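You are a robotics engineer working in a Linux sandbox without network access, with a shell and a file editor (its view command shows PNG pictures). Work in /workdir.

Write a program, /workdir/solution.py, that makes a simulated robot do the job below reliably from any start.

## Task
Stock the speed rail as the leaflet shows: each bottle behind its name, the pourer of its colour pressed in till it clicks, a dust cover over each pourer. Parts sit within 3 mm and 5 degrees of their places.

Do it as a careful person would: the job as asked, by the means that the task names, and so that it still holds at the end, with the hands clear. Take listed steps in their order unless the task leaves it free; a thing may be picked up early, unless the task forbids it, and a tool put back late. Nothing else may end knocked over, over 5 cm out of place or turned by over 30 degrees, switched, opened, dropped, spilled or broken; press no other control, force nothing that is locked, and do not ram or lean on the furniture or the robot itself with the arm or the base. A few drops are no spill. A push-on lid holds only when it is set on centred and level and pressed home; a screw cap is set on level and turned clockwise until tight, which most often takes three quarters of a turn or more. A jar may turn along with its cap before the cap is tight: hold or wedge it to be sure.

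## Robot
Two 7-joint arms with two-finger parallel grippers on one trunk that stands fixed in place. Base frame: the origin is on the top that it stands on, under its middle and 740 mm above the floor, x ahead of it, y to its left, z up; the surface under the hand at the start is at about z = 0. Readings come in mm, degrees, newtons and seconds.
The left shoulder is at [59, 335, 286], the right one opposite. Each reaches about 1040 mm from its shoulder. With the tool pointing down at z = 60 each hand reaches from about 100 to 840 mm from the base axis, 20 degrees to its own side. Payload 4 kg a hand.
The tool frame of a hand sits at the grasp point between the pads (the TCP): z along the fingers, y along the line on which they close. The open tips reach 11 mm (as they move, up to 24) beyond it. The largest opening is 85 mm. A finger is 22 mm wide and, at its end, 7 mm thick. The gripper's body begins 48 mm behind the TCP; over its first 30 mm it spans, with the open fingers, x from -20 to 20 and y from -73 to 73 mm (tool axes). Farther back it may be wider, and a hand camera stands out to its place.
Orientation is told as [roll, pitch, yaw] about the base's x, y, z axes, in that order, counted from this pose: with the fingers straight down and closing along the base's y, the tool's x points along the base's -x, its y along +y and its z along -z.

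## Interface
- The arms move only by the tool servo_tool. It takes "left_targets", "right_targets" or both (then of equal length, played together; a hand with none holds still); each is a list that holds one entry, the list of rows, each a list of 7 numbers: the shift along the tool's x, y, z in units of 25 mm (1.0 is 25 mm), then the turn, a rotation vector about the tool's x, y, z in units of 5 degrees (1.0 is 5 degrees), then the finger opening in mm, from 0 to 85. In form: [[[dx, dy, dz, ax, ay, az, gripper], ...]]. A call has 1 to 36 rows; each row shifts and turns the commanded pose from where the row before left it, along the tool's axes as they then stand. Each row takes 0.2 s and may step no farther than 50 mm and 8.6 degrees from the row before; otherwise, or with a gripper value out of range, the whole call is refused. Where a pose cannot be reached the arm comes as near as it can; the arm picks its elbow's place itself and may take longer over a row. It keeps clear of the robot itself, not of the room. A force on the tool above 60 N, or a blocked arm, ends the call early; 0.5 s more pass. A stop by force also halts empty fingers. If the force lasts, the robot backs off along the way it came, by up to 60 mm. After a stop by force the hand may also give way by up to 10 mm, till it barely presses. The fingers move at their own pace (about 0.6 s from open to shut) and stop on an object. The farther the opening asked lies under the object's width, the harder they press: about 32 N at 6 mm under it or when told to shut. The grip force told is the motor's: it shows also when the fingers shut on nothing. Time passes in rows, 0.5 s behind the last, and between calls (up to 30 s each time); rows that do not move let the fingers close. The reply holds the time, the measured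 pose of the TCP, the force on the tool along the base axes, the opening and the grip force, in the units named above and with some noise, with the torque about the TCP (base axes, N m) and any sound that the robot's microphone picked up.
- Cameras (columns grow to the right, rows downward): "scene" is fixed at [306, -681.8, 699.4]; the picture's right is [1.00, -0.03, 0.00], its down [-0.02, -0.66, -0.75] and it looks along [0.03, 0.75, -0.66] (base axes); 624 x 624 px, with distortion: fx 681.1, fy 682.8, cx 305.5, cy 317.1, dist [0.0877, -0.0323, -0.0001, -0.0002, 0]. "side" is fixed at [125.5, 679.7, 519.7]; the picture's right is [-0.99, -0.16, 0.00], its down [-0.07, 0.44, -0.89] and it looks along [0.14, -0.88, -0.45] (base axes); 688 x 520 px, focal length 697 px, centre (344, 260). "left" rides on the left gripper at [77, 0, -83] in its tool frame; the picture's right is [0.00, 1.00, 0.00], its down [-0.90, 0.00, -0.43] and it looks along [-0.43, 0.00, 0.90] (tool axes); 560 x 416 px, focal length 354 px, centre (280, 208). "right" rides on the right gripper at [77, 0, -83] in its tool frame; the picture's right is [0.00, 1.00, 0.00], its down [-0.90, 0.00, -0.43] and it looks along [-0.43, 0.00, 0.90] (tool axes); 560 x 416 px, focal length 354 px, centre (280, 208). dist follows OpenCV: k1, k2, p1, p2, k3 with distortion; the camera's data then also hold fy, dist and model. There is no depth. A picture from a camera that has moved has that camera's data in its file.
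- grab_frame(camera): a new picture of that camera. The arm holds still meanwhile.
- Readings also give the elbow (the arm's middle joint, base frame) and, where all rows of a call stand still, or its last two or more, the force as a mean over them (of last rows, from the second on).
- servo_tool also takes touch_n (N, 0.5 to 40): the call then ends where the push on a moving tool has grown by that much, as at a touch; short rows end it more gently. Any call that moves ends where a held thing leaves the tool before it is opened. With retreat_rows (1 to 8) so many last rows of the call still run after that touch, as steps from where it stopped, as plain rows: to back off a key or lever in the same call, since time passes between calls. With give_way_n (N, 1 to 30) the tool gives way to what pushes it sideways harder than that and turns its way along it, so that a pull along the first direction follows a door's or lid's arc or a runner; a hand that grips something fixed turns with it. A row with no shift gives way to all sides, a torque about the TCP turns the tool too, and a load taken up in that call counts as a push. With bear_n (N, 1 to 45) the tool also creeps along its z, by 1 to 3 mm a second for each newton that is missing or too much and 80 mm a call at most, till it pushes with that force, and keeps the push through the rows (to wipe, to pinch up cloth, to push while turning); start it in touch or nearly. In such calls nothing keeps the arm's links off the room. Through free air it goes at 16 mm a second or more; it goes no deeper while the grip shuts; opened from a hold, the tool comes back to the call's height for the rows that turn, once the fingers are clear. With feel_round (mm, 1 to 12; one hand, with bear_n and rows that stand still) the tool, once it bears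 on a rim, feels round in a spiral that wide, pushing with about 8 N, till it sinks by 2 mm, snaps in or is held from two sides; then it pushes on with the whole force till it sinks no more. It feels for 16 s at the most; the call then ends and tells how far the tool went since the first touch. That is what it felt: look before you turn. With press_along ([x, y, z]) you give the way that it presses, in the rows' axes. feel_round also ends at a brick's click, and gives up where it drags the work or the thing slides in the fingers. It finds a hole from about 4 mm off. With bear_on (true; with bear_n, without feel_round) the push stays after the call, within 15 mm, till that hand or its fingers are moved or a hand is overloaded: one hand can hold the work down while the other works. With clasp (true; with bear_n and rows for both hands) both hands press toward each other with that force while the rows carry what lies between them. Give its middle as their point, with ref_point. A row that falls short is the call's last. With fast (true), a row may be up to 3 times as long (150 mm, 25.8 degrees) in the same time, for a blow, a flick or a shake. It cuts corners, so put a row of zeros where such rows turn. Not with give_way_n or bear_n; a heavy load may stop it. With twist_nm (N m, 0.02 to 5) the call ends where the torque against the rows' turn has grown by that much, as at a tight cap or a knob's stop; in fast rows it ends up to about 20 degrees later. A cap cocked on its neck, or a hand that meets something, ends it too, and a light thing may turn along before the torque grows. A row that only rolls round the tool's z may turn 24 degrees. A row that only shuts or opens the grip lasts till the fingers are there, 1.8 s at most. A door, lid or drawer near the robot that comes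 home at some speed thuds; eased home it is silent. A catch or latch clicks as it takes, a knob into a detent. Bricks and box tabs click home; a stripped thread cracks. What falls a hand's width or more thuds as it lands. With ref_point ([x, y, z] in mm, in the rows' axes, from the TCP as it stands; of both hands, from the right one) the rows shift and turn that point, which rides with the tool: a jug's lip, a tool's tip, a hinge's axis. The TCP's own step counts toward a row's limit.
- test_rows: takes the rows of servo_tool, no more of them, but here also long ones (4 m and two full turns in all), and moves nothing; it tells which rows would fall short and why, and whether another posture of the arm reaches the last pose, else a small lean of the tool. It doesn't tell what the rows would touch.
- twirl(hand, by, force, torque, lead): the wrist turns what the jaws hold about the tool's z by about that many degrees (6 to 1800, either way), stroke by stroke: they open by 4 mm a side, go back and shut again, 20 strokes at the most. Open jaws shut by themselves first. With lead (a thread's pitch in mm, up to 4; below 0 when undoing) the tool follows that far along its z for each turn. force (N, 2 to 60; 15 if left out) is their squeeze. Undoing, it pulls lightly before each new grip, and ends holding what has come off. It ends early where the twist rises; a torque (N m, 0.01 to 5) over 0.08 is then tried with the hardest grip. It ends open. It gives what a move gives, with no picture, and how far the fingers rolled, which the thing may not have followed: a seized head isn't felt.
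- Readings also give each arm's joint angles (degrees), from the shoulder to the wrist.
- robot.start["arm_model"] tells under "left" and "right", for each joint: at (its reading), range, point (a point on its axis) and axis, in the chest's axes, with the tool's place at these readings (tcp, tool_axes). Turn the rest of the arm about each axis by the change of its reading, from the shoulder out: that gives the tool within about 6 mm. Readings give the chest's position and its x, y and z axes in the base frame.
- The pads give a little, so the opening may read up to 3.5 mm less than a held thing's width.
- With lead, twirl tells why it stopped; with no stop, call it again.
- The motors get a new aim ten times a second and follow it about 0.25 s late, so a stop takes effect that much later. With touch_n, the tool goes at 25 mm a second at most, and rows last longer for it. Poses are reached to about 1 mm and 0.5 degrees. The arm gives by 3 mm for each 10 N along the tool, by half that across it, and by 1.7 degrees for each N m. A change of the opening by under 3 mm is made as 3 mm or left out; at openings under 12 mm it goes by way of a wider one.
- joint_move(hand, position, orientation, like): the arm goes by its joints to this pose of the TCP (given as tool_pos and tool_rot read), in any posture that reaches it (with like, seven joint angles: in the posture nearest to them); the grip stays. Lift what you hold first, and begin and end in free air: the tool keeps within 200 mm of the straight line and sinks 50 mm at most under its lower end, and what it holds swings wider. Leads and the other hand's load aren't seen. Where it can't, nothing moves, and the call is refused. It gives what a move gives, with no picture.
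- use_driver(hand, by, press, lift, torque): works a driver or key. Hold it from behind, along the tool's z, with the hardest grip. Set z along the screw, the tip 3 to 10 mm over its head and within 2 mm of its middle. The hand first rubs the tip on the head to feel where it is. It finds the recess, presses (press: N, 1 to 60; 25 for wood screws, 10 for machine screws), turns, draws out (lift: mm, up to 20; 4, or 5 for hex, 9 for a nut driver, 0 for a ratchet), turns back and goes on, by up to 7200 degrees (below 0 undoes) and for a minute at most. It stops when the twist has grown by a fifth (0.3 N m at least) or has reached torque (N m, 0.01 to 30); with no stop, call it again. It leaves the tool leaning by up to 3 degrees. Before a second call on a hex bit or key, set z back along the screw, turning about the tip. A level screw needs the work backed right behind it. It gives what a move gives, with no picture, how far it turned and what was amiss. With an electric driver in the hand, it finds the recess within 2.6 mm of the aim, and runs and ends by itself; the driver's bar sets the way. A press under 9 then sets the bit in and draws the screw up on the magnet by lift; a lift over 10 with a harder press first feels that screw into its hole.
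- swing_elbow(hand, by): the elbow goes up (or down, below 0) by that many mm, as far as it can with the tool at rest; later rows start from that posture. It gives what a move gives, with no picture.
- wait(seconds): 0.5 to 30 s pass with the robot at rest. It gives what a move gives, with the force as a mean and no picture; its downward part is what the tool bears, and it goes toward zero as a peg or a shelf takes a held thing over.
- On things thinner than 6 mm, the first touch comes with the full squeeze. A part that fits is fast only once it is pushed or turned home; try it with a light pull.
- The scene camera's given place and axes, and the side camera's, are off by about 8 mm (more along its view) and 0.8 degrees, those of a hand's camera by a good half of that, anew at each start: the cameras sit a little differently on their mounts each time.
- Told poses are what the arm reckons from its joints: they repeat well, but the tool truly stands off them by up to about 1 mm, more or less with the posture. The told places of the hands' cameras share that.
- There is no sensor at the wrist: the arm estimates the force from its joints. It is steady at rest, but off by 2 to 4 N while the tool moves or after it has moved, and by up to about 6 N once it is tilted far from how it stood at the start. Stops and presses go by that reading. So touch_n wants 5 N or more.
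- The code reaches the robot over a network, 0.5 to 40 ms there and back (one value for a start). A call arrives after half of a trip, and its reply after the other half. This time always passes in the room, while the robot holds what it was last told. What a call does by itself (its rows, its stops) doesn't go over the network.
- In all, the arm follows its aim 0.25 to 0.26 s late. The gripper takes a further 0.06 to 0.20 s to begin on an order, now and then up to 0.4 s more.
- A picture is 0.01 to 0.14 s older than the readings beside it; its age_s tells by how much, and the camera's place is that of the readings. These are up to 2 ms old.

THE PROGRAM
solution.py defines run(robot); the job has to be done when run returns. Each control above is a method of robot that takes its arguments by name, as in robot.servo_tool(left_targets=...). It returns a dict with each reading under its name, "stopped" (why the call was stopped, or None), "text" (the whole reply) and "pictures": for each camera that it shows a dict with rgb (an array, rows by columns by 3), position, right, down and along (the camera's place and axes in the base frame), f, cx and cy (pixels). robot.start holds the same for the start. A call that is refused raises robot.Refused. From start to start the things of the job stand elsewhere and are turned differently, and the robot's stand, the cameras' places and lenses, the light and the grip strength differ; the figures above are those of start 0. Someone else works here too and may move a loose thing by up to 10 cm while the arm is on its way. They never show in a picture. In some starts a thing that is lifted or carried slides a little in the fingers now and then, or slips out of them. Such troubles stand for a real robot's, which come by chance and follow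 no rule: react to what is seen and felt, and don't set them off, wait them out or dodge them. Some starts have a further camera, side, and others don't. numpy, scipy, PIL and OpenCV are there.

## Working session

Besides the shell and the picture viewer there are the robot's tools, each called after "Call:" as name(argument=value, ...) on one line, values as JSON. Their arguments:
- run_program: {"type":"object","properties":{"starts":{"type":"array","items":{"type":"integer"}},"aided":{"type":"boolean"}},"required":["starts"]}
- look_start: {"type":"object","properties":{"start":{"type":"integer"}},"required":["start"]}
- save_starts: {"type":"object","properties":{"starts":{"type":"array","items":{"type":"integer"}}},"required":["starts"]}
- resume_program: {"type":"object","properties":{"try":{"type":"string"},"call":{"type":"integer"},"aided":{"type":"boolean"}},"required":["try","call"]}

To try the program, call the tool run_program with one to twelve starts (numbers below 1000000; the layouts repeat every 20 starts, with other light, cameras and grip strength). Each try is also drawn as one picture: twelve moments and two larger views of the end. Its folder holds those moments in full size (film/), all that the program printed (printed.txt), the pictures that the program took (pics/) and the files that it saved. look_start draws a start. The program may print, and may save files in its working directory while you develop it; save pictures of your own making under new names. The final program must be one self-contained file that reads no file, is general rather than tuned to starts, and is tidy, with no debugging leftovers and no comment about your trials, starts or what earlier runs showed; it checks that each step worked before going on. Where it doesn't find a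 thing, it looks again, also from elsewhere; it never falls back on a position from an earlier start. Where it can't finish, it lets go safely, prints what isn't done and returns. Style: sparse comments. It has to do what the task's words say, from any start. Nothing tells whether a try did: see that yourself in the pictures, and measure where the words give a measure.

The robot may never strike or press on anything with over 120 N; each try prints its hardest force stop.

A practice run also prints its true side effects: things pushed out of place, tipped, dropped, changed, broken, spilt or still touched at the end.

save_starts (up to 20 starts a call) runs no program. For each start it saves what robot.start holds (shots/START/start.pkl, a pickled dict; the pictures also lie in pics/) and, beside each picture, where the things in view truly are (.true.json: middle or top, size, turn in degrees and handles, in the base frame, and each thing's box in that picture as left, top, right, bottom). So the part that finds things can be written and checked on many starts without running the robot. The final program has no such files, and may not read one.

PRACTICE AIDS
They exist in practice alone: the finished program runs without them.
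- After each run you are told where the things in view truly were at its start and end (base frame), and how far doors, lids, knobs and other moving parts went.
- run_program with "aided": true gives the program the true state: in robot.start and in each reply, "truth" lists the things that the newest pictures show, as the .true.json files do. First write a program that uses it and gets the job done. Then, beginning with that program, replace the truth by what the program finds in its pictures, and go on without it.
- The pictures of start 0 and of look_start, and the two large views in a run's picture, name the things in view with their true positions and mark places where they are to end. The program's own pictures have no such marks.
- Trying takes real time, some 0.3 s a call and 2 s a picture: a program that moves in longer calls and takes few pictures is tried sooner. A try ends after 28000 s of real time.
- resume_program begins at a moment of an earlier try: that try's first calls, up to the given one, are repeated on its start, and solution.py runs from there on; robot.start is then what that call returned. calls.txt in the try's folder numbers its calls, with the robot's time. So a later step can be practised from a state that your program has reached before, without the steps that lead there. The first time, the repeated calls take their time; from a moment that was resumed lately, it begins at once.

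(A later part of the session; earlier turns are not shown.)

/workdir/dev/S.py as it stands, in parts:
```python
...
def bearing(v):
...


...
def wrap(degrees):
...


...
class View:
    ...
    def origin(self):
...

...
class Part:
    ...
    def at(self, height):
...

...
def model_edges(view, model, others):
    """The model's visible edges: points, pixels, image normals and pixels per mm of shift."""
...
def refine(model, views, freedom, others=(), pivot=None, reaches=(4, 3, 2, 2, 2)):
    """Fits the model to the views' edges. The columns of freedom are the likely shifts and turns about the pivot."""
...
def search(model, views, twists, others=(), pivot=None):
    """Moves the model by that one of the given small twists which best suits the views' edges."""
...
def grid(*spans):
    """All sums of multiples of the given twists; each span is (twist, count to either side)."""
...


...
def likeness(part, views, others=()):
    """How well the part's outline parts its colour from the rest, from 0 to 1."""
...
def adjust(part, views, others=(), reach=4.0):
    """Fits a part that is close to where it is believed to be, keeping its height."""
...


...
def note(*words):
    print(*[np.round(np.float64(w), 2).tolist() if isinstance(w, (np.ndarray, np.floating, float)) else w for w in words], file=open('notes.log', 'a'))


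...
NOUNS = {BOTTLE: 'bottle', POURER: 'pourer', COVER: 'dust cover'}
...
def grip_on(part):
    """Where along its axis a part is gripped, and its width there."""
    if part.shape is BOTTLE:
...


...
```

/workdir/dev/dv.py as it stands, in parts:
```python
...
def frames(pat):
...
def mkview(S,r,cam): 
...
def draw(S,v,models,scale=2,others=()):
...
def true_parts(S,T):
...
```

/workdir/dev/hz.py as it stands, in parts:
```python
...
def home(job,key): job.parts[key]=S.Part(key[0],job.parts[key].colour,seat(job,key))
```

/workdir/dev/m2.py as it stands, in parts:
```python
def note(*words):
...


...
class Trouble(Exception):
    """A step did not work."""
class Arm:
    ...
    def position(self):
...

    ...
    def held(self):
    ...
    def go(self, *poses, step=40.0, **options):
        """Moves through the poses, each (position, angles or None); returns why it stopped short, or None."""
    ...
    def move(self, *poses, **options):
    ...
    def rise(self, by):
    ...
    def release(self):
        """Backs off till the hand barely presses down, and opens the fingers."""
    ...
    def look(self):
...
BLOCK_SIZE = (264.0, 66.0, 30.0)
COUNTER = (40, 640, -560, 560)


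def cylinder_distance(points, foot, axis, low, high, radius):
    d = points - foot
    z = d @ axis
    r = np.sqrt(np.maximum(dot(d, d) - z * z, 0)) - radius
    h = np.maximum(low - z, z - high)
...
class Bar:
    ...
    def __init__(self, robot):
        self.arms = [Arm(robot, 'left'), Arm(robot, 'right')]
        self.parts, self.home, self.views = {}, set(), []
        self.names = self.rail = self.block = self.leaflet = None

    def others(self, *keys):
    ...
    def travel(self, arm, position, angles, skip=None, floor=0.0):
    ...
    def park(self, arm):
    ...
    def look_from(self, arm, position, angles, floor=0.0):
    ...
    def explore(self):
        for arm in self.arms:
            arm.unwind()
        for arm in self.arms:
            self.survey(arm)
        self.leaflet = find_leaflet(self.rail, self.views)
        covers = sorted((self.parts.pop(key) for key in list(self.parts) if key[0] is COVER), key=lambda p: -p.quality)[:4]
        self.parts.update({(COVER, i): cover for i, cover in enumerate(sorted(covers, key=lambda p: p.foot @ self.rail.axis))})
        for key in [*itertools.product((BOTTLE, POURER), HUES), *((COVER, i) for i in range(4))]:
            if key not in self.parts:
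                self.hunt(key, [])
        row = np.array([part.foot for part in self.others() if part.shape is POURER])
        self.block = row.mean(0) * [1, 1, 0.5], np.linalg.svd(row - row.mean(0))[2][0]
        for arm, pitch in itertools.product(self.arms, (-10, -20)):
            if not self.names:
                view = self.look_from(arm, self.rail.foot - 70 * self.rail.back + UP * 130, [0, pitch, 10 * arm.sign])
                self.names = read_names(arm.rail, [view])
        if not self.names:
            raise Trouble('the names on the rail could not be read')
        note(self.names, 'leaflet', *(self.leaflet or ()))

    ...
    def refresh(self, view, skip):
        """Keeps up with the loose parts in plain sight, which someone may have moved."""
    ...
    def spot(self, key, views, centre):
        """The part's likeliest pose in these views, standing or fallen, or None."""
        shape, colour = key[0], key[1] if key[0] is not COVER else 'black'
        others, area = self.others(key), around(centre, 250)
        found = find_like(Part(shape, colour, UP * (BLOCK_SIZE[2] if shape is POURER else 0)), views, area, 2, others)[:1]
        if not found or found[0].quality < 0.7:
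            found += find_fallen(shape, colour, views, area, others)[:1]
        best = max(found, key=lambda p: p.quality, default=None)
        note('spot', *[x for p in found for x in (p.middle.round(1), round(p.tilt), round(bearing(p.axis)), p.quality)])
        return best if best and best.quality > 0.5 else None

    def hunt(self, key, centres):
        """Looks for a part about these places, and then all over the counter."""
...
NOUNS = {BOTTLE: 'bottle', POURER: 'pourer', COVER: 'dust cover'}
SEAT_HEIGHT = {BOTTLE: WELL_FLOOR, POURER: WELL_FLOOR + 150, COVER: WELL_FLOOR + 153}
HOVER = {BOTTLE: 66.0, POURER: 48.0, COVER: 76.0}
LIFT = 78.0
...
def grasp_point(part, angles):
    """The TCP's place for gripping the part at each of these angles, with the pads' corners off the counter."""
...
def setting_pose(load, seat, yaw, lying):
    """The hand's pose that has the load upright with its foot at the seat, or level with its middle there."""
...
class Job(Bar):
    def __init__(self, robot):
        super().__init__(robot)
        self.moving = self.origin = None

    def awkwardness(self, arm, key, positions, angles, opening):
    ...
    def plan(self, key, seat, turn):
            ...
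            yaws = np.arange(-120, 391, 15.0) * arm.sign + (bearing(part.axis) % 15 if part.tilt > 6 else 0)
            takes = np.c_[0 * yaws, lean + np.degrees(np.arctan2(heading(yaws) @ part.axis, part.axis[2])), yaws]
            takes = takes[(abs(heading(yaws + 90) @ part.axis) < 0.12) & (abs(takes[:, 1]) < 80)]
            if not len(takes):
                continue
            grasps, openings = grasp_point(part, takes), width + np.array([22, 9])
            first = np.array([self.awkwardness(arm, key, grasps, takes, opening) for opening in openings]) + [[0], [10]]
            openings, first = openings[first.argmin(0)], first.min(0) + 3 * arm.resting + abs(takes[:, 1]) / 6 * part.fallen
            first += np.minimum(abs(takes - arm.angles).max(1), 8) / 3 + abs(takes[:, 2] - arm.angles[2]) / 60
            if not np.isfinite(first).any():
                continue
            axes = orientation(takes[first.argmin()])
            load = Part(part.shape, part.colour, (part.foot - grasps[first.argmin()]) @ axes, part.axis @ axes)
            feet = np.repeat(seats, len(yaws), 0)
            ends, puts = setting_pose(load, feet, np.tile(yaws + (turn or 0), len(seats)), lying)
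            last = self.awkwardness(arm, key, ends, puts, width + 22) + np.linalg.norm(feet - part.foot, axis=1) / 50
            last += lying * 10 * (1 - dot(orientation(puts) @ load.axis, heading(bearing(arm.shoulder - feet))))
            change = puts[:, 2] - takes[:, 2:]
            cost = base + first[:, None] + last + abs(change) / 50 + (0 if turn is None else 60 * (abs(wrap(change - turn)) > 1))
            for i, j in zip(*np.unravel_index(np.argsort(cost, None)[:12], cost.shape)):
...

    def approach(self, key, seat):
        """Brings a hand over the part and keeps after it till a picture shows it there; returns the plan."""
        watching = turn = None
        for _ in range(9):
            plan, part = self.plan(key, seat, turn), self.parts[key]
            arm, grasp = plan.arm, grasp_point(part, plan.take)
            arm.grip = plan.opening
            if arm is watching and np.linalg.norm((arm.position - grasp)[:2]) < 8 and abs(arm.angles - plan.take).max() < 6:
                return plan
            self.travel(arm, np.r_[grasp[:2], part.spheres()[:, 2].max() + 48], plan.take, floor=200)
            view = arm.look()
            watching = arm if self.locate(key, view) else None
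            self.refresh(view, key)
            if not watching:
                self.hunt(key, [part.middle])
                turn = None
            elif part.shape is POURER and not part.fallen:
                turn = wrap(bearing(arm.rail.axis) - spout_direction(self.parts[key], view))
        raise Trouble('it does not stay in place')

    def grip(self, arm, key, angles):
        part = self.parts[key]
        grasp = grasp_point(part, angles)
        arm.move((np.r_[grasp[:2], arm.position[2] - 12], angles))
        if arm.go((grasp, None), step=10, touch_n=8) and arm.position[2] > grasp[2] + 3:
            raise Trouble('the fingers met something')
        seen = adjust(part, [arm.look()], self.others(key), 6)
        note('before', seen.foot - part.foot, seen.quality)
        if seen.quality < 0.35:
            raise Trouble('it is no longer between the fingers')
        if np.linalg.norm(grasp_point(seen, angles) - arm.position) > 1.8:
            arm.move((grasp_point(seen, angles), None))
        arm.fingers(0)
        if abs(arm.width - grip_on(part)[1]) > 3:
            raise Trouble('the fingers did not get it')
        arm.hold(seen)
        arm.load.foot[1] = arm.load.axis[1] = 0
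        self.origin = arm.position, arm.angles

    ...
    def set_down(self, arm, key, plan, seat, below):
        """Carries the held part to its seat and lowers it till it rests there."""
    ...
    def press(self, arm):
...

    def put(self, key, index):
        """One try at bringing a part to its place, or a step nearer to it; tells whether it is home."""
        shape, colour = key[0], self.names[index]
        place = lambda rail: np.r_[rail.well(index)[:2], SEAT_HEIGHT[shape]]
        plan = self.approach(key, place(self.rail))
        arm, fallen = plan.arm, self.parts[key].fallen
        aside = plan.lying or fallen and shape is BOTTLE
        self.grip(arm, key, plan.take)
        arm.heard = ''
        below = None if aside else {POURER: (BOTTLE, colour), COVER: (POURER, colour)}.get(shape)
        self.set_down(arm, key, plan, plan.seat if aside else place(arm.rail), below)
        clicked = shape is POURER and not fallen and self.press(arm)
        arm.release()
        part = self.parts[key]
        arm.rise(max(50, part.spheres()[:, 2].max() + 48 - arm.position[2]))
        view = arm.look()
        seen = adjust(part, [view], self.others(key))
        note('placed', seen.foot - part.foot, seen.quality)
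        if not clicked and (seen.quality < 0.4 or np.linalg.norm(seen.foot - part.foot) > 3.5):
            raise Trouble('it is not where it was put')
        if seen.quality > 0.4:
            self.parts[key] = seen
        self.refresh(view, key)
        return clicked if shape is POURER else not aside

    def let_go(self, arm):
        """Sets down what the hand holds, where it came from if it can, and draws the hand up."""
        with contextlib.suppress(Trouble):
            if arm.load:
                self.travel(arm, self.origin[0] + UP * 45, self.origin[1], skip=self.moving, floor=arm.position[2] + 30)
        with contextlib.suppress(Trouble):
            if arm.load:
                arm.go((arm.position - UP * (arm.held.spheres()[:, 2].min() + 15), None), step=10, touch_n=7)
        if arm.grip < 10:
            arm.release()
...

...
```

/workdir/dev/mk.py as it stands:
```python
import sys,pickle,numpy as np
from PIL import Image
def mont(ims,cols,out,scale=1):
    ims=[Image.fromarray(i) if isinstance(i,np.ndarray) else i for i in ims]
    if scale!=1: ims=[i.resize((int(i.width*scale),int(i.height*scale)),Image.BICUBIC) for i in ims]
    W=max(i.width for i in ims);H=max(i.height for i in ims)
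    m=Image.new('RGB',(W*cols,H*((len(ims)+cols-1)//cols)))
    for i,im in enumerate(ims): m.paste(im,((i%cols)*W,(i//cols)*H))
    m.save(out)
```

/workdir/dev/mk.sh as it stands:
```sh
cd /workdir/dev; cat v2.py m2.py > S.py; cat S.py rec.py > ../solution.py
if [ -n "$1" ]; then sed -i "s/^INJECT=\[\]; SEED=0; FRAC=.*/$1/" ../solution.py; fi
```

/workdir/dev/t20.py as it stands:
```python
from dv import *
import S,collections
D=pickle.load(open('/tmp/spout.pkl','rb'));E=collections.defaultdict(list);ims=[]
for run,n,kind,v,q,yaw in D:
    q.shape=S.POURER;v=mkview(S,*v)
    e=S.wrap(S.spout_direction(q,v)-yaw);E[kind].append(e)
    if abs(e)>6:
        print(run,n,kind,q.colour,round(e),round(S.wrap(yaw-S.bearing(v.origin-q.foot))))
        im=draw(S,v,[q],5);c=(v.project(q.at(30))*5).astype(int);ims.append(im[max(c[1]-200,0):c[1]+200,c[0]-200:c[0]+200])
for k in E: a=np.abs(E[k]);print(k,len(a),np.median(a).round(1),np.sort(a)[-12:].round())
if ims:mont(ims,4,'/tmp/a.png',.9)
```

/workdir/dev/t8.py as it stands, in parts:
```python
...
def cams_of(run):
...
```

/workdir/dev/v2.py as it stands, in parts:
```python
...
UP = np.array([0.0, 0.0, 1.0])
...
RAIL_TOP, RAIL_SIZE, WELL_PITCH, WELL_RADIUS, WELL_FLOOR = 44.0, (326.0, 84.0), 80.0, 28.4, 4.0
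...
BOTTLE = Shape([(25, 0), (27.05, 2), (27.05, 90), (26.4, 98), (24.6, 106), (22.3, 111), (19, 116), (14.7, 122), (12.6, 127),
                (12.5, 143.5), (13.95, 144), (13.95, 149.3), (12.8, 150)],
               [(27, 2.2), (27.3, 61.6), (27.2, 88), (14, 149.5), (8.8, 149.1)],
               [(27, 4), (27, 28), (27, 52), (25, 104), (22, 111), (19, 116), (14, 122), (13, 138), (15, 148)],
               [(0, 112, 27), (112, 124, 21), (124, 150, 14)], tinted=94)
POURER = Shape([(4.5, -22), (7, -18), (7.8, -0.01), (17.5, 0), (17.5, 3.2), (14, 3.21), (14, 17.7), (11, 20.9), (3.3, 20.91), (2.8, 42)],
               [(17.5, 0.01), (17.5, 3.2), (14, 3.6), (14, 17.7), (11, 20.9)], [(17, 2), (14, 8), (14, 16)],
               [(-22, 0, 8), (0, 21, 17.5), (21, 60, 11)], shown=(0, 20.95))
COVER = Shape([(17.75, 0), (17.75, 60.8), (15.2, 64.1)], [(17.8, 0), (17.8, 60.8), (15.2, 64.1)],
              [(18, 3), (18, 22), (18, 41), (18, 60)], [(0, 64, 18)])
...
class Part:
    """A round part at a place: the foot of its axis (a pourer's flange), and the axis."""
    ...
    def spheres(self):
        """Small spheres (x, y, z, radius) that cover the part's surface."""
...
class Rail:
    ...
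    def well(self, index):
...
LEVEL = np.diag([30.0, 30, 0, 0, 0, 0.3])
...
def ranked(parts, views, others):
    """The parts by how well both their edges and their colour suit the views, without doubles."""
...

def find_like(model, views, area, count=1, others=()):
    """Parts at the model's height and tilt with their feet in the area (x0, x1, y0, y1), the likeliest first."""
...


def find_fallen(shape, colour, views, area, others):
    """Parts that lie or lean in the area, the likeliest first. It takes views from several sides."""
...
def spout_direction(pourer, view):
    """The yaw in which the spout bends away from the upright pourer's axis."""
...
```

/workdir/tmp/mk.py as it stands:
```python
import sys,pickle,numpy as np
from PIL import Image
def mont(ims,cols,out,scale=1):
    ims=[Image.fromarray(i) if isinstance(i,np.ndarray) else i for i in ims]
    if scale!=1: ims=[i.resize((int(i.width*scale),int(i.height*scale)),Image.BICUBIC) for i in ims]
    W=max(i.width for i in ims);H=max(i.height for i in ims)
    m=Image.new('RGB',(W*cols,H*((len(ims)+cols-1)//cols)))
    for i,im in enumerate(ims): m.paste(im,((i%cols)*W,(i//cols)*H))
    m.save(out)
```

```bash
cd /workdir/dev; cat ../runs/014_start47/calls.log | awk '{print $1,$2,$3,$4,$5,$6,$7,$8,$9,$10}' | sed -n 150,230p; ls ../runs/014_start47 | head -20; cat t4.py
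```

```text
150 t=284.5 servo r [473.6, 145.2, 108.2] [-0.2, -0.1, -105.1]
151 pic right       
152 t=285.6 servo r [474.0, 143.2, 96.2] [0.1, 0.0, -104.6]
153 t=287.9 servo r [473.3, 144.8, 57.9] [0.1, 0.0, -104.6]
154 pic right       
155 t=290.0 servo r [474.1, 143.8, 280.4] [0.2, 0.0, -104.7]
156 t=293.9 servo r [474.0, 144.6, 289.8] [0.1, 0.0, -15.2]
157 pic right       
158 t=297.9 servo r [474.0, 142.9, 289.9] [-0.2, 0.1, -120.0]
159 pic right       
160 t=301.9 servo r [474.3, 144.5, 289.3] [0.2, 0.2, 134.8]
161 pic right       
162 t=306.4 servo r [474.3, 144.8, 109.2] [0.2, 0.1, 134.9]
163 pic right       
164 t=307.5 servo r [473.0, 146.5, 97.9] [-0.1, -0.3, 135.4]
165 t=309.8 servo r [474.2, 146.9, 57.2] [-0.1, -0.3, 135.4]
166 pic right       
167 t=311.0 servo r [474.3, 146.9, 57.4] [-0.1, -0.3, 135.4]
168 t=314.9 servo r [361.1, 111.3, 290.7] [0.2, -0.1, -150.4]
169 pic right       
170 t=316.5 servo r [357.9, 108.8, 276.0] [0.1, -0.6, -149.9]
171 t=319.9 servo r [358.0, 109.4, 214.5] [0.1, -0.6, -149.9]
172 t=321.0 servo r [358.0, 109.4, 214.4] [0.1, -0.6, -149.9]
173 t=322.1 servo r [358.3, 108.7, 266.4] [0.1, -0.6, -149.9]
174 pic right       
175 t=326.5 servo r [453.7, 4.9, 108.0] [0.0, -0.3, 135.3]
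176 t=328.2 swing r [453.4, 4.8, 108.0] [-0.1, -0.3, 135.3]
177 pic right       
178 t=330.0 servo r [452.2, 7.2, 95.7] [0.1, 0.2, 134.8]
179 t=332.2 servo r [452.5, 6.3, 58.1] [0.1, 0.1, 134.8]
180 pic right       
181 t=333.4 servo r [452.5, 6.3, 58.3] [0.1, 0.1, 134.7]
182 t=337.3 servo r [361.1, 29.3, 291.0] [-0.1, 0.1, 135.2]
183 pic right       
184 t=338.3 servo r [357.9, 30.5, 277.3] [0.0, 0.1, 135.2]
185 t=341.8 servo r [357.9, 30.3, 215.2] [0.0, 0.1, 135.2]
186 t=342.7 servo r [357.9, 30.3, 215.0] [0.0, 0.1, 135.2]
187 t=343.8 servo r [358.0, 30.5, 266.6] [0.0, 0.1, 135.2]
188 pic right       
189 t=346.2 servo r [475.5, -55.6, 108.2] [-0.1, -0.2, 134.7]
190 pic right       
191 t=347.2 servo r [476.5, -55.4, 96.5] [0.0, -0.1, 135.3]
192 t=349.5 servo r [476.2, -54.4, 57.1] [0.1, -0.1, 135.3]
193 pic right       
194 t=351.2 servo r [476.2, -54.3, 57.2] [0.0, -0.1, 135.3]
195 t=355.0 servo r [360.8, -48.5, 290.7] [0.2, -0.3, 134.7]
196 pic right       
197 t=356.0 servo r [357.7, -48.2, 275.9] [-0.2, -0.1, 135.2]
198 t=359.4 servo r [358.4, -48.3, 213.9] [-0.2, -0.1, 135.2]
199 t=360.5 servo r [358.4, -48.2, 213.8] [-0.2, -0.1, 135.2]
200 t=361.6 servo r [358.6, -48.4, 266.5] [-0.3, -0.1, 135.2]
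201 pic right       
202 t=364.5 servo r [452.7, -188.0, 108.8] [0.2, 0.1, 104.8]
203 pic right       
204 t=365.6 servo r [451.8, -184.0, 97.0] [0.2, 0.1, 104.8]
205 t=367.8 servo r [452.4, -183.9, 57.9] [0.2, 0.1, 104.8]
206 pic right       
207 t=369.5 servo r [452.4, -183.8, 58.0] [0.2, 0.1, 104.8]
208 t=373.1 servo r [358.6, -130.1, 290.5] [-0.3, 0.0, 105.3]
209 pic right       
210 t=374.1 servo r [358.8, -127.5, 277.5] [0.2, 0.0, 104.8]
211 t=377.5 servo r [359.1, -127.7, 215.1] [0.2, 0.0, 104.8]
212 t=378.4 servo r [359.1, -127.7, 215.0] [0.2, 0.0, 104.8]
213 t=379.6 servo r [358.1, -127.9, 266.0] [0.1, 0.0, 104.8]
214 pic right       
215 t=383.1 servo r [360.3, 50.9, 333.8] [0.0, 0.1, 180.0]
216 pic right       
217 t=385.0 servo r [360.2, -69.7, 334.2] [-0.1, 0.1, 179.9]
218 pic right       
219 t=388.5 servo r [252.4, -500.2, 380.5] [-0.4, 0.2, -89.7]
calls.log
calls.txt
f0006.pkl
f0008.pkl
f0010.pkl
f0012.pkl
f0015.pkl
f0018.pkl
f0020.pkl
f0022.pkl
f0024.pkl
f0027.pkl
f0029.pkl
f0032.pkl
f0035.pkl
f0040.pkl
f0043.pkl
f0046.pkl
f0049.pkl
f0054.pkl
from dv import *
fr=frames(sys.argv[1]); a,b=int(sys.argv[2]),int(sys.argv[3])
ims=[]
for r in fr:
    if a<=r['n']<=b:
        im=r['pic']['rgb'].copy(); cv2.putText(im,f"{r['n']} {r['cam']}",(4,18),0,.6,(255,0,0),2); ims.append(im)
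mont(ims,min(4,len(ims)),'/tmp/a.png',float(sys.argv[4]) if len(sys.argv)>4 else .75)
```

```bash
cd /workdir/dev; cat > t30.py <<'E'
from dv import *
import S
from t8 import cams_of
ims=[]
for a in sys.argv[1:]:
    run,n=a.split(':');cams=cams_of(run)
    r=[r for r in frames(run) if r['n']==int(n)][0]
    v=mkview(S,r,cams[r['cam']])
    P=sorted(true_parts(S,r['truth']),key=lambda p:np.linalg.norm(p.middle-v.tool[0]))
    q=S.adjust(P[0],[v],P[1:],6)
    print(a,q.foot-P[0].foot,q.quality,S.likeness(q,[v],P[1:]),len(S.model_edges(v,q,P[1:])[0]))
    ims.append(draw(S,v,[q],2))
mont(ims,2,'/tmp/a.png',.6)
E
python t30.py 014_start47:154 014_start47:166 014_start47:180 014_start46:30 2>&1 | tail -5; sed -n 24,34p ../runs/014_start46/calls.log | cut -c1-90
```

```text
Traceback (most recent call last):
  File "/workdir/dev/t30.py", line 7, in <module>
    r=[r for r in frames(run) if r['n']==int(n)][0]
      ~~~~~~~~~~~~~~~~~~~~~~~~~~~~~~~~~~~~~~~~~~^^^
IndexError: list index out of range
24 pic right
25 t=70.4 servo r [272.4, 33.8, 223.4] [0.3, 0.0, -0.1] F[0.2, 0.6, -0.1] w85.3/0.1 ez579 
26 t=72.3 swing r [272.1, 33.3, 223.7] [0.1, 0.0, -0.1] F[-0.6, 0.7, -0.9] w85.3/0.1 ez660
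27 pic right
28 t=81.7 servo r [489.6, -192.2, 194.9] [0.0, 0.1, -14.8] F[-1.2, 1.1, 0.1] w49.1/0.1 ez6
29 pic right
30 t=82.8 servo r [487.3, -191.7, 183.6] [0.0, 0.0, -14.7] F[0.0, 0.3, 0.3] w49.1/0.0 ez64
31 t=84.9 servo r [487.5, -191.4, 146.9] [0.0, 0.1, -14.7] F[-0.6, 0.1, 0.3] w49.1/0.1 ez6
32 pic right
33 t=86.6 servo r [487.6, -191.4, 147.0] [0.0, 0.1, -15.2] F[0.1, -0.4, 0.4] w27.3/41.8 ez
34 t=87.8 servo r [483.3, -181.5, 226.8] [0.0, -0.1, -15.3] F[-0.2, -0.3, -1.1] w0.0/29.7 
```

```bash
cd /workdir/dev; python t30.py 014_start47:154 014_start47:166 014_start47:180 014_start46:32 2>&1 | tail -5
```

```text
014_start47:154 [-0.07 -0.62  0.  ] 0.30264595 0.5909889 192
014_start47:166 [-1.38  2.99  0.  ] 0.33839488 0.782977 192
014_start47:180 [-0.97  2.67  0.  ] 0.45937333 0.8108896 192
014_start46:32 [ 0.6  -0.97  0.  ] 0.460298 0.61394715 333
```

View /tmp/a.png

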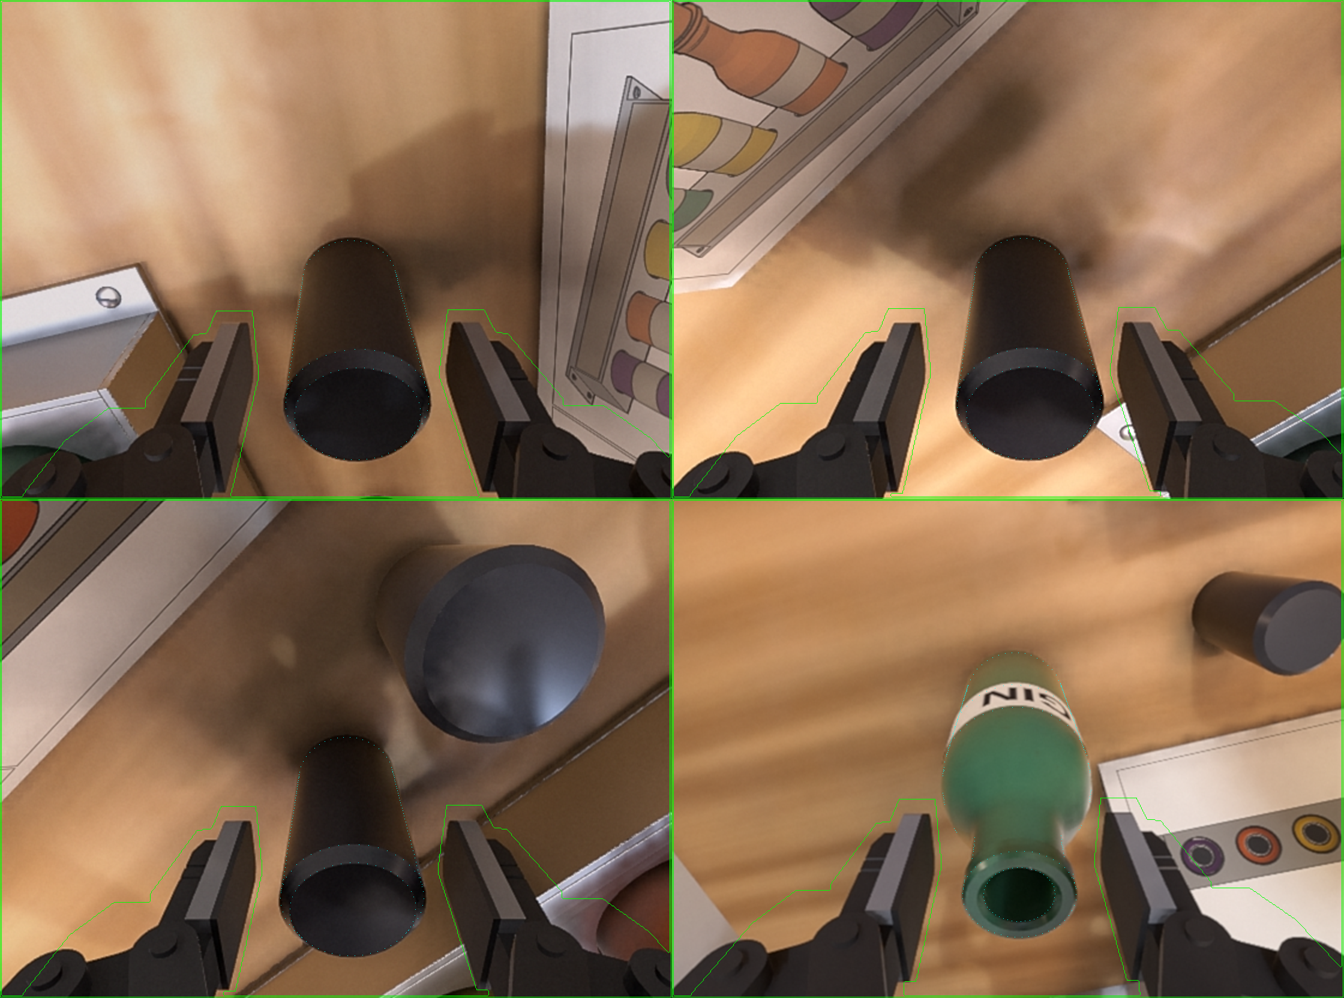

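```bash
cd /workdir/dev; cat > t31.py <<'E'
from dv import *
import S,os
from t8 import cams_of
R=[]
for d in sorted(glob.glob('/workdir/runs/01[24]*')):
    run=os.path.basename(d);cams=cams_of(run)
    if len(cams)<2:continue
    for r in frames(run):
        h=r['cam']
        if r['n']<26 or h=='scene':continue
        st=r['state'];tp=np.array(st[h+'_tool_pos'])
        if st[h+'_finger_force']>10: continue
        P=sorted(true_parts(S,r['truth']),key=lambda p:np.linalg.norm(p.at(S.grip_on(p)[0]+12)-tp))
        if not P or np.linalg.norm(P[0].at(S.grip_on(P[0])[0]+12)-tp)>12:continue
        v=mkview(S,r,cams[h]);p=P[0]
        q=S.adjust(p,[v],P[1:],6)
        t=time.time()
        z=S.search(q,[v],S.grid(*[(.5*np.eye(6)[k],7) for k in range(3)]),P[1:])
        z=S.refine(z,[v],np.diag([30,30,3,0,0,.3]),P[1:],reaches=(3,2,2))
        R.append((S.NOUNS[p.shape],q.quality,z.quality,np.linalg.norm((q.foot-p.foot)[:2]),np.linalg.norm((z.foot-p.foot)[:2]),abs(z.foot[2]-p.foot[2]),time.time()-t))
for k in S.NOUNS.values():
    a=np.array([r[1:] for r in R if r[0]==k]);print(k,len(a),'\n min',np.sort(a[:,:2],0)[:3].T.ravel(),'med',np.median(a,0),'max',a.max(0))
E
python t31.py
```

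```text
bottle 65 
 min [0.46 0.54 0.57 0.62 0.63 0.64] med [0.75 0.84 1.05 0.82 0.76 0.03] max [0.91 0.94 2.13 2.01 1.53 0.07]
pourer 64 
 min [0.51 0.58 0.59 0.53 0.59 0.6 ] med [0.72 0.75 0.81 0.86 0.42 0.03] max [0.86 0.88 3.19 2.29 1.6  0.04]
dust cover 65 
 min [0.29 0.34 0.47 0.62 0.62 0.63] med [0.68 0.76 1.18 0.87 0.59 0.03] max [0.93 0.94 3.78 3.17 1.94 0.04]
```

```bash
cd /workdir/dev; python t20.py; cat > t32.py <<'E'
from dv import *
import S,os
from t8 import cams_of
for d in sorted(glob.glob('/workdir/runs/01[24]*')):
    run=os.path.basename(d);cams=cams_of(run)
    if len(cams)<2:continue
    Y={}
    for r in frames(run):
        for t in r['truth']:
            if t['name'].endswith('pourer') and t['centre'][2]>165 and t['centre'][2]<176:Y[t['name']]=t['yaw']
    print(run,[round(S.wrap(y-S.bearing(cams['left'].rail.axis)),1) for y in Y.values()])
E
python t32.py | sed 's/np.float64//g'
```

```text
014_start22 98 hover green -23 23
014_start43 102 low yellow 31 -45
014_start43 134 low purple -162 -4
014_start49 98 hover yellow 37 -54
014_start51 137 low purple -77 -26
014_start51 147 placed purple 21 -27
hover 152 1.0 [ 3.  3.  3.  3.  3.  3.  3.  3.  4.  4. 23. 37.]
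placed 106 1.0 [ 2.  2.  2.  3.  3.  3.  3.  3.  3.  3.  4. 21.]
low 68 1.0 [  3.   3.   3.   3.   3.   4.   4.   5.   5.  31.  77. 162.]
012_start24 [(-1.1), (1.9), (-2.1), (-1.1)]
012_start28 [(-0.1), (1.9), (0.9), (-0.1)]
012_start32 [(-2.2), (1.8), (1.8), (-0.2)]
012_start34 [(38.1), (3.1), (3.1), (5.1)]
012_start35 [(-2.0), (1.0), (0.0), (-1.0)]
012_start38 [(-80.1), (-2.1), (-0.1), (-0.1)]
012_start39 [(-1.2), (2.8), (0.8), (2.8)]
014_start22 [(23.1), (2.1), (-0.9), (0.1)]
014_start40 [(-1.2), (0.8), (-1.2), (-12.2)]
014_start41 [(1.1), (2.1), (1.1), (-1.9)]
014_start43 [(1.7), (0.7), (0.7), (-0.3)]
014_start46 [(0.9), (2.9), (-0.1), (15.9)]
014_start47 [(-2.2), (1.8), (-1.2), (-1.2)]
014_start49 [(0.1), (-37.9), (-0.9), (1.1)]
014_start50 [(-2.2), (2.8), (-0.2), (-1.2)]
014_start51 [(-9.5), (-0.5), (-1.5), (1.5)]
```

```bash
cd /workdir/dev; cp v2.py v2_b.py; cp m2.py m2_b.py; python - <<'E'
v=open('v2.py').read();m=open('m2.py').read()
def rep(s,a,b):
    assert s.count(a)==1,(a,s.count(a)); return s.replace(a,b)
v=rep(v,'''def find_like(model''','''def adjust_closely(part, view, others):
    """Fits a part that is right before the camera, where an error of a millimetre in height shows."""
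    part = search(adjust(part, [view], others, 6), [view], grid(*[(0.5 * way, 7) for way in np.eye(6)[:3]]), others)
    return refine(part, [view], LEVEL + np.diag([0, 0, 3, 0, 0, 0]), others, reaches=(3, 2, 2))


def find_like(model''')
m=rep(m,"self.parts, self.home, self.views = {}, set(), []","self.parts, self.home, self.views = {}, set(), collections.deque(maxlen=24)")
m=rep(m,'''            if key not in self.parts:
                self.hunt(key, [])
        row = np.array([part.foot for part in self.others() if part.shape is POURER])
        self.block = row.mean(0) * [1, 1, 0.5], np.linalg.svd(row - row.mean(0))[2][0]
''','''            if key not in self.parts:
                with contextlib.suppress(Trouble):
                    self.hunt(key, [])
        row = np.array([part.foot for part in self.others() if part.shape is POURER and not part.fallen])
        if len(row) > 1:
            self.block = row.mean(0) * [1, 1, 0.5], np.linalg.svd(row - row.mean(0))[2][0]
''')
m=rep(m,'''        found = find_like(Part(shape, colour, UP * (BLOCK_SIZE[2] if shape is POURER else 0)), views, area, 2, others)[:1]
        if not found or found[0].quality < 0.7:
            found += find_fallen(shape, colour, views, area, others)[:1]
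''','''        found = find_like(Part(shape, colour, UP * (BLOCK_SIZE[2] if shape is POURER else 0)), views, area, 2, others)[:1]
        seated = [Part(shape, colour, seat_of(shape, self.rail, i)) for i in range(4)]
        found += ranked([adjust(part, views, others) for part in seated], views, others)[:1]
        if all(part.quality < 0.7 for part in found):
            found += find_fallen(shape, colour, views, area, others)[:1]
''')
m=rep(m,'''SEAT_HEIGHT = {BOTTLE: WELL_FLOOR, POURER: WELL_FLOOR + 150, COVER: WELL_FLOOR + 153}
''','')
m=rep(m,'''COUNTER = (40, 640, -560, 560)
''','''COUNTER = (40, 640, -560, 560)
SEAT_HEIGHT = {BOTTLE: WELL_FLOOR, POURER: WELL_FLOOR + 150, COVER: WELL_FLOOR + 153}


def seat_of(shape, rail, index):
    return np.r_[rail.well(index)[:2], SEAT_HEIGHT[shape]]
''')
m=rep(m,'''            first += np.minimum(abs(takes - arm.angles).max(1), 8) / 3 + abs(takes[:, 2] - arm.angles[2]) / 60
''','''            first += np.minimum(abs(takes - arm.angles).max(1), 8) / 3 + abs(takes[:, 2] - arm.angles[2]) / 60
            if turn is not None:  # a spout that points at the camera is hard to read
                first += 25 * (abs(wrap(takes[:, 2] + 180 + turn - bearing(self.rail.axis))) < 62)
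''')
m=rep(m,'''    def approach(self, key, seat):
        """Brings a hand over the part and keeps after it till a picture shows it there; returns the plan."""
        watching = turn = None
''','''    def spout_error(self, arm, key, view):
        return wrap(bearing(arm.rail.axis) - spout_direction(self.parts[key], view))

    def approach(self, key, seat, turn=None):
        """Brings a hand over the part and keeps after it till a picture shows it there; returns the plan."""
        watching = None
''')
m=rep(m,"turn = wrap(bearing(arm.rail.axis) - spout_direction(self.parts[key], view))\n        raise","turn = self.spout_error(arm, key, view)\n        raise")
m=rep(m,'''        seen = adjust(part, [arm.look()], self.others(key), 6)
''','''        seen = adjust_closely(part, arm.look(), self.others(key))
''')
m=rep(m,'''        if np.linalg.norm(grasp_point(seen, angles) - arm.position) > 1.8:
            arm.move((grasp_point(seen, angles), None))
''','''        grasp[:2] = grasp_point(seen, angles)[:2]
        if np.linalg.norm(grasp - arm.position) > 1.8:
            arm.move((grasp, None))
''')
old=m[m.index("    def put(self, key, index):"):m.index("    def let_go(self, arm):")]
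m=rep(m,old,'''    def withdraw(self, arm, key):
        """Lets go of the part and looks at it from above; returns the view, and whether the part is where it was put."""
        arm.release()
        part = self.parts[key]
        arm.rise(max(50, part.spheres()[:, 2].max() + 48 - arm.position[2]))
        view = arm.look()
        seen = adjust(part, [view], self.others(key))
        note('placed', seen.foot - part.foot, seen.quality)
        if seen.quality > 0.4:
            self.parts[key] = seen
        self.refresh(view, key)
        return view, seen.quality > 0.4 and np.linalg.norm(seen.foot - part.foot) < 3.5

    def square(self, arm, key, view):
        """Twists a seated pourer till its spout points along the rail."""
        for _ in range(3):
            turn = self.spout_error(arm, key, view)
            note('spout', turn)
            if abs(turn) < 3.2:
                return
            plan = self.approach(key, self.parts[key].foot, turn)
            arm = plan.arm
            self.grip(arm, key, plan.take)
            arm.move(setting_pose(arm.load, arm.held.foot, plan.yaw, False))
            view = self.withdraw(arm, key)[0]

    def put(self, key, index):
        """One try at bringing a part to its place, or a step nearer to it; tells whether it is home."""
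        shape, colour = key[0], self.names[index]
        plan = self.approach(key, seat_of(shape, self.rail, index))
        arm, fallen = plan.arm, self.parts[key].fallen
        aside = plan.lying or fallen and shape is BOTTLE
        self.grip(arm, key, plan.take)
        arm.heard = ''
        below = None if aside else {POURER: (BOTTLE, colour), COVER: (POURER, colour)}.get(shape)
        self.set_down(arm, key, plan, plan.seat if aside else seat_of(shape, arm.rail, index), below)
        clicked = shape is POURER and not fallen and self.press(arm)
        view, in_place = self.withdraw(arm, key)
        if clicked:
            seated = self.parts[key]
            try:
                self.square(arm, key, view)
            except Trouble as trouble:
                note('trouble', trouble)
                self.parts[key] = seated
                self.clear_hands(False)
        elif not in_place:
            raise Trouble('it is not where it was put')
        return clicked if shape is POURER else not aside

''')
open('v2.py','w').write(v);open('m2.py','w').write(m)
E
grep -n "def let_go" -A75 m2.py | head -5
```

```text
655:    def let_go(self, arm):
656-        """Sets down what the hand holds, where it came from if it can, and draws the hand up."""
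657-        with contextlib.suppress(Trouble):
658-            if arm.load:
659-                self.travel(arm, self.origin[0] + UP * 45, self.origin[1], skip=self.moving, floor=arm.position[2] + 30)
```

```bash
cd /workdir/dev; python - <<'E'
m=open('m2.py').read()
def rep(s,a,b):
    assert s.count(a)==1,(a,s.count(a)); return s.replace(a,b)
m=rep(m,'''            seated = self.parts[key]
            try:
                self.square(arm, key, view)
            except Trouble as trouble:
                note('trouble', trouble)
                self.parts[key] = seated
                self.clear_hands(False)
''','''            self.square(arm, key, view)
''')
old=m[m.index("    def square(self"):m.index("    def put(self")]
m=rep(m,old,'''    def square(self, arm, key, view):
        """Twists a seated pourer till its spout points along the rail."""
        seated = self.parts[key]
        try:
            for _ in range(3):
                turn = self.spout_error(arm, key, view)
                note('spout', turn)
                if abs(turn) < 3.2:
                    break
                plan = self.approach(key, seated.foot, turn)
                arm = plan.arm
                self.grip(arm, key, plan.take)
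                arm.move(setting_pose(arm.load, arm.held.foot, plan.yaw, False))
                view = self.withdraw(arm, key)[0]
        except Trouble as trouble:
            self.parts[key], arm.load = seated, None
            self.let_go()
            self.undone.append(f'turning the {key[1]} spout along the rail: {trouble}')

''')
m=rep(m,'''        self.moving = self.origin = None
''','''        self.moving, self.origin, self.undone = None, None, []
''')
m=m[:m.index("    def let_go(self, arm):")]+'''    def let_go(self):
        """Sets down what is held, where it came from if it can, and draws the hands up; returns where they were."""
        busy = [arm for arm in self.arms if not arm.resting]
        for arm in busy:
            with contextlib.suppress(Trouble):
                if arm.load:
                    self.travel(arm, self.origin[0] + UP * 45, self.origin[1], skip=self.moving, floor=arm.position[2] + 30)
            with contextlib.suppress(Trouble):
                if arm.load:
                    arm.go((arm.position - UP * (arm.held.spheres()[:, 2].min() + 15), None), step=10, touch_n=7)
            with contextlib.suppress(Trouble):
                if arm.grip < 10:
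                    arm.release()
                arm.go((np.r_[arm.position[:2], max(arm.position[2], 280)], None))
        return [arm.position for arm in busy]

    def stock(self, key, index, lost=()):
        """Brings one part to its place, looking for it afresh after each mishap; tells whether it got there."""
        self.moving, why = key, 'it did not go home'
        self.home.discard(key)
        for _ in range(7):
            try:
                if lost or key not in self.parts:
                    self.hunt(key, lost)
                    lost = ()
                if self.put(key, index):
                    self.home.add(key)
                    return True
            except Trouble as trouble:
                why, lost = trouble, self.let_go()
                note('trouble', trouble)
                if key not in self.parts:
                    break
                lost = lost or [self.parts[key].middle]
        self.undone.append(f'the {self.names[index]} place from its {NOUNS[key[0]]} on: {why}')
        return False

    def missing_covers(self):
        """Those covers that a last look from above doesn't show on their pourers."""
        arm = min(self.arms, key=lambda arm: arm.resting)
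        missing = {key for key in self.home if key[0] is COVER}
        for side in (-1, 1):
            position = self.rail.foot + side * 60 * self.rail.axis + UP * 290
            view = self.look_from(arm, position, [0, 0, (150 if position[0] < 300 else 180) * arm.sign])
            qualities = {key: adjust(self.parts[key], [view], self.others(key), 5).quality for key in missing}
            note('last look', *qualities.values())
            missing = {key for key in missing if qualities[key] < 0.4}
        return missing

    def work(self):
        self.explore()
        places = [0, 2, 1, 3]
        for shape in NOUNS:
            for index in list(places) if shape is BOTTLE else sorted(places):
                note('==', NOUNS[shape], self.names[index])
                if not self.stock((shape, index if shape is COVER else self.names[index]), index):
                    places.remove(index)
        for key in self.missing_covers():
            self.stock(key, key[1], [self.parts[key].middle])


def run(robot):
    job = Job(robot)
    try:
        job.work()
    except Exception as error:
        job.let_go()
        left = ', '.join(f'{4 - sum(key[0] is shape for key in job.home)} {noun}s' for shape, noun in NOUNS.items())
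        job.undone.append(f'{left} and the last check: {error}')
    for arm in job.arms:
        with contextlib.suppress(Trouble):
            job.park(arm)
    for line in job.undone:
        print('Not done:', line)
'''
open('m2.py','w').write(m)
E
sh mk.sh; python -c "import S"; cat ev.py
```

```text
from dv import *
import os
# report slides in hand and things that moved, from the truth in recorded frames
for d in sorted(glob.glob('/workdir/runs/'+sys.argv[1])):
    fr=frames(os.path.basename(d));last=None;pos={};out=[];covers=[]
    for r in fr:
        if r['cam']=='scene' or not r['truth']:continue
        h=r['cam'];st=r['state'];p=np.array(st[h+'_tool_pos']);R=ori(*st[h+'_tool_rot'])
        T=[t for t in r['truth'] if any(w in t['name'] for w in('bottle','pourer','cover'))]
        held=None
        if st[h+'_finger_force']>10 and st[h+'_width']>5 and T:
            t=min(T,key=lambda t:np.linalg.norm(np.array(t['centre'])+[0,0,70*('bottle' in t['name'])+25*('cover' in t['name'])]-p))
            held=(t['name'],(np.array(t['centre'])-p)@R,t['tilt'],r['n'])
            if last and last[0]==held[0] and (np.linalg.norm(held[1]-last[1])>2.6 or held[2]>2): out.append(f"slide {t['name']} @{r['n']} {(held[1]-last[1]).round(1).tolist()} tilt {held[2]}")
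        last=held
        for t in T:
            c=np.array(t['centre'])
            if 'cover' in t['name']:
                if c[2]<40 and all(np.linalg.norm(c-o)>4 for o in covers):
                    covers.append(c)
                    if len(covers)>4: out.append(f"cover at {c.tolist()} tilt {t['tilt']} @{r['n']}")
                continue
            if t['name'] in pos and abs(c[2]-pos[t['name']][2])<2 and np.linalg.norm(c-pos[t['name']])>4: out.append(f"moved {t['name']} @{r['n']} {(c-pos[t['name']]).tolist()}")
            pos[t['name']]=c
    print(os.path.basename(d),'; '.join(out))
```

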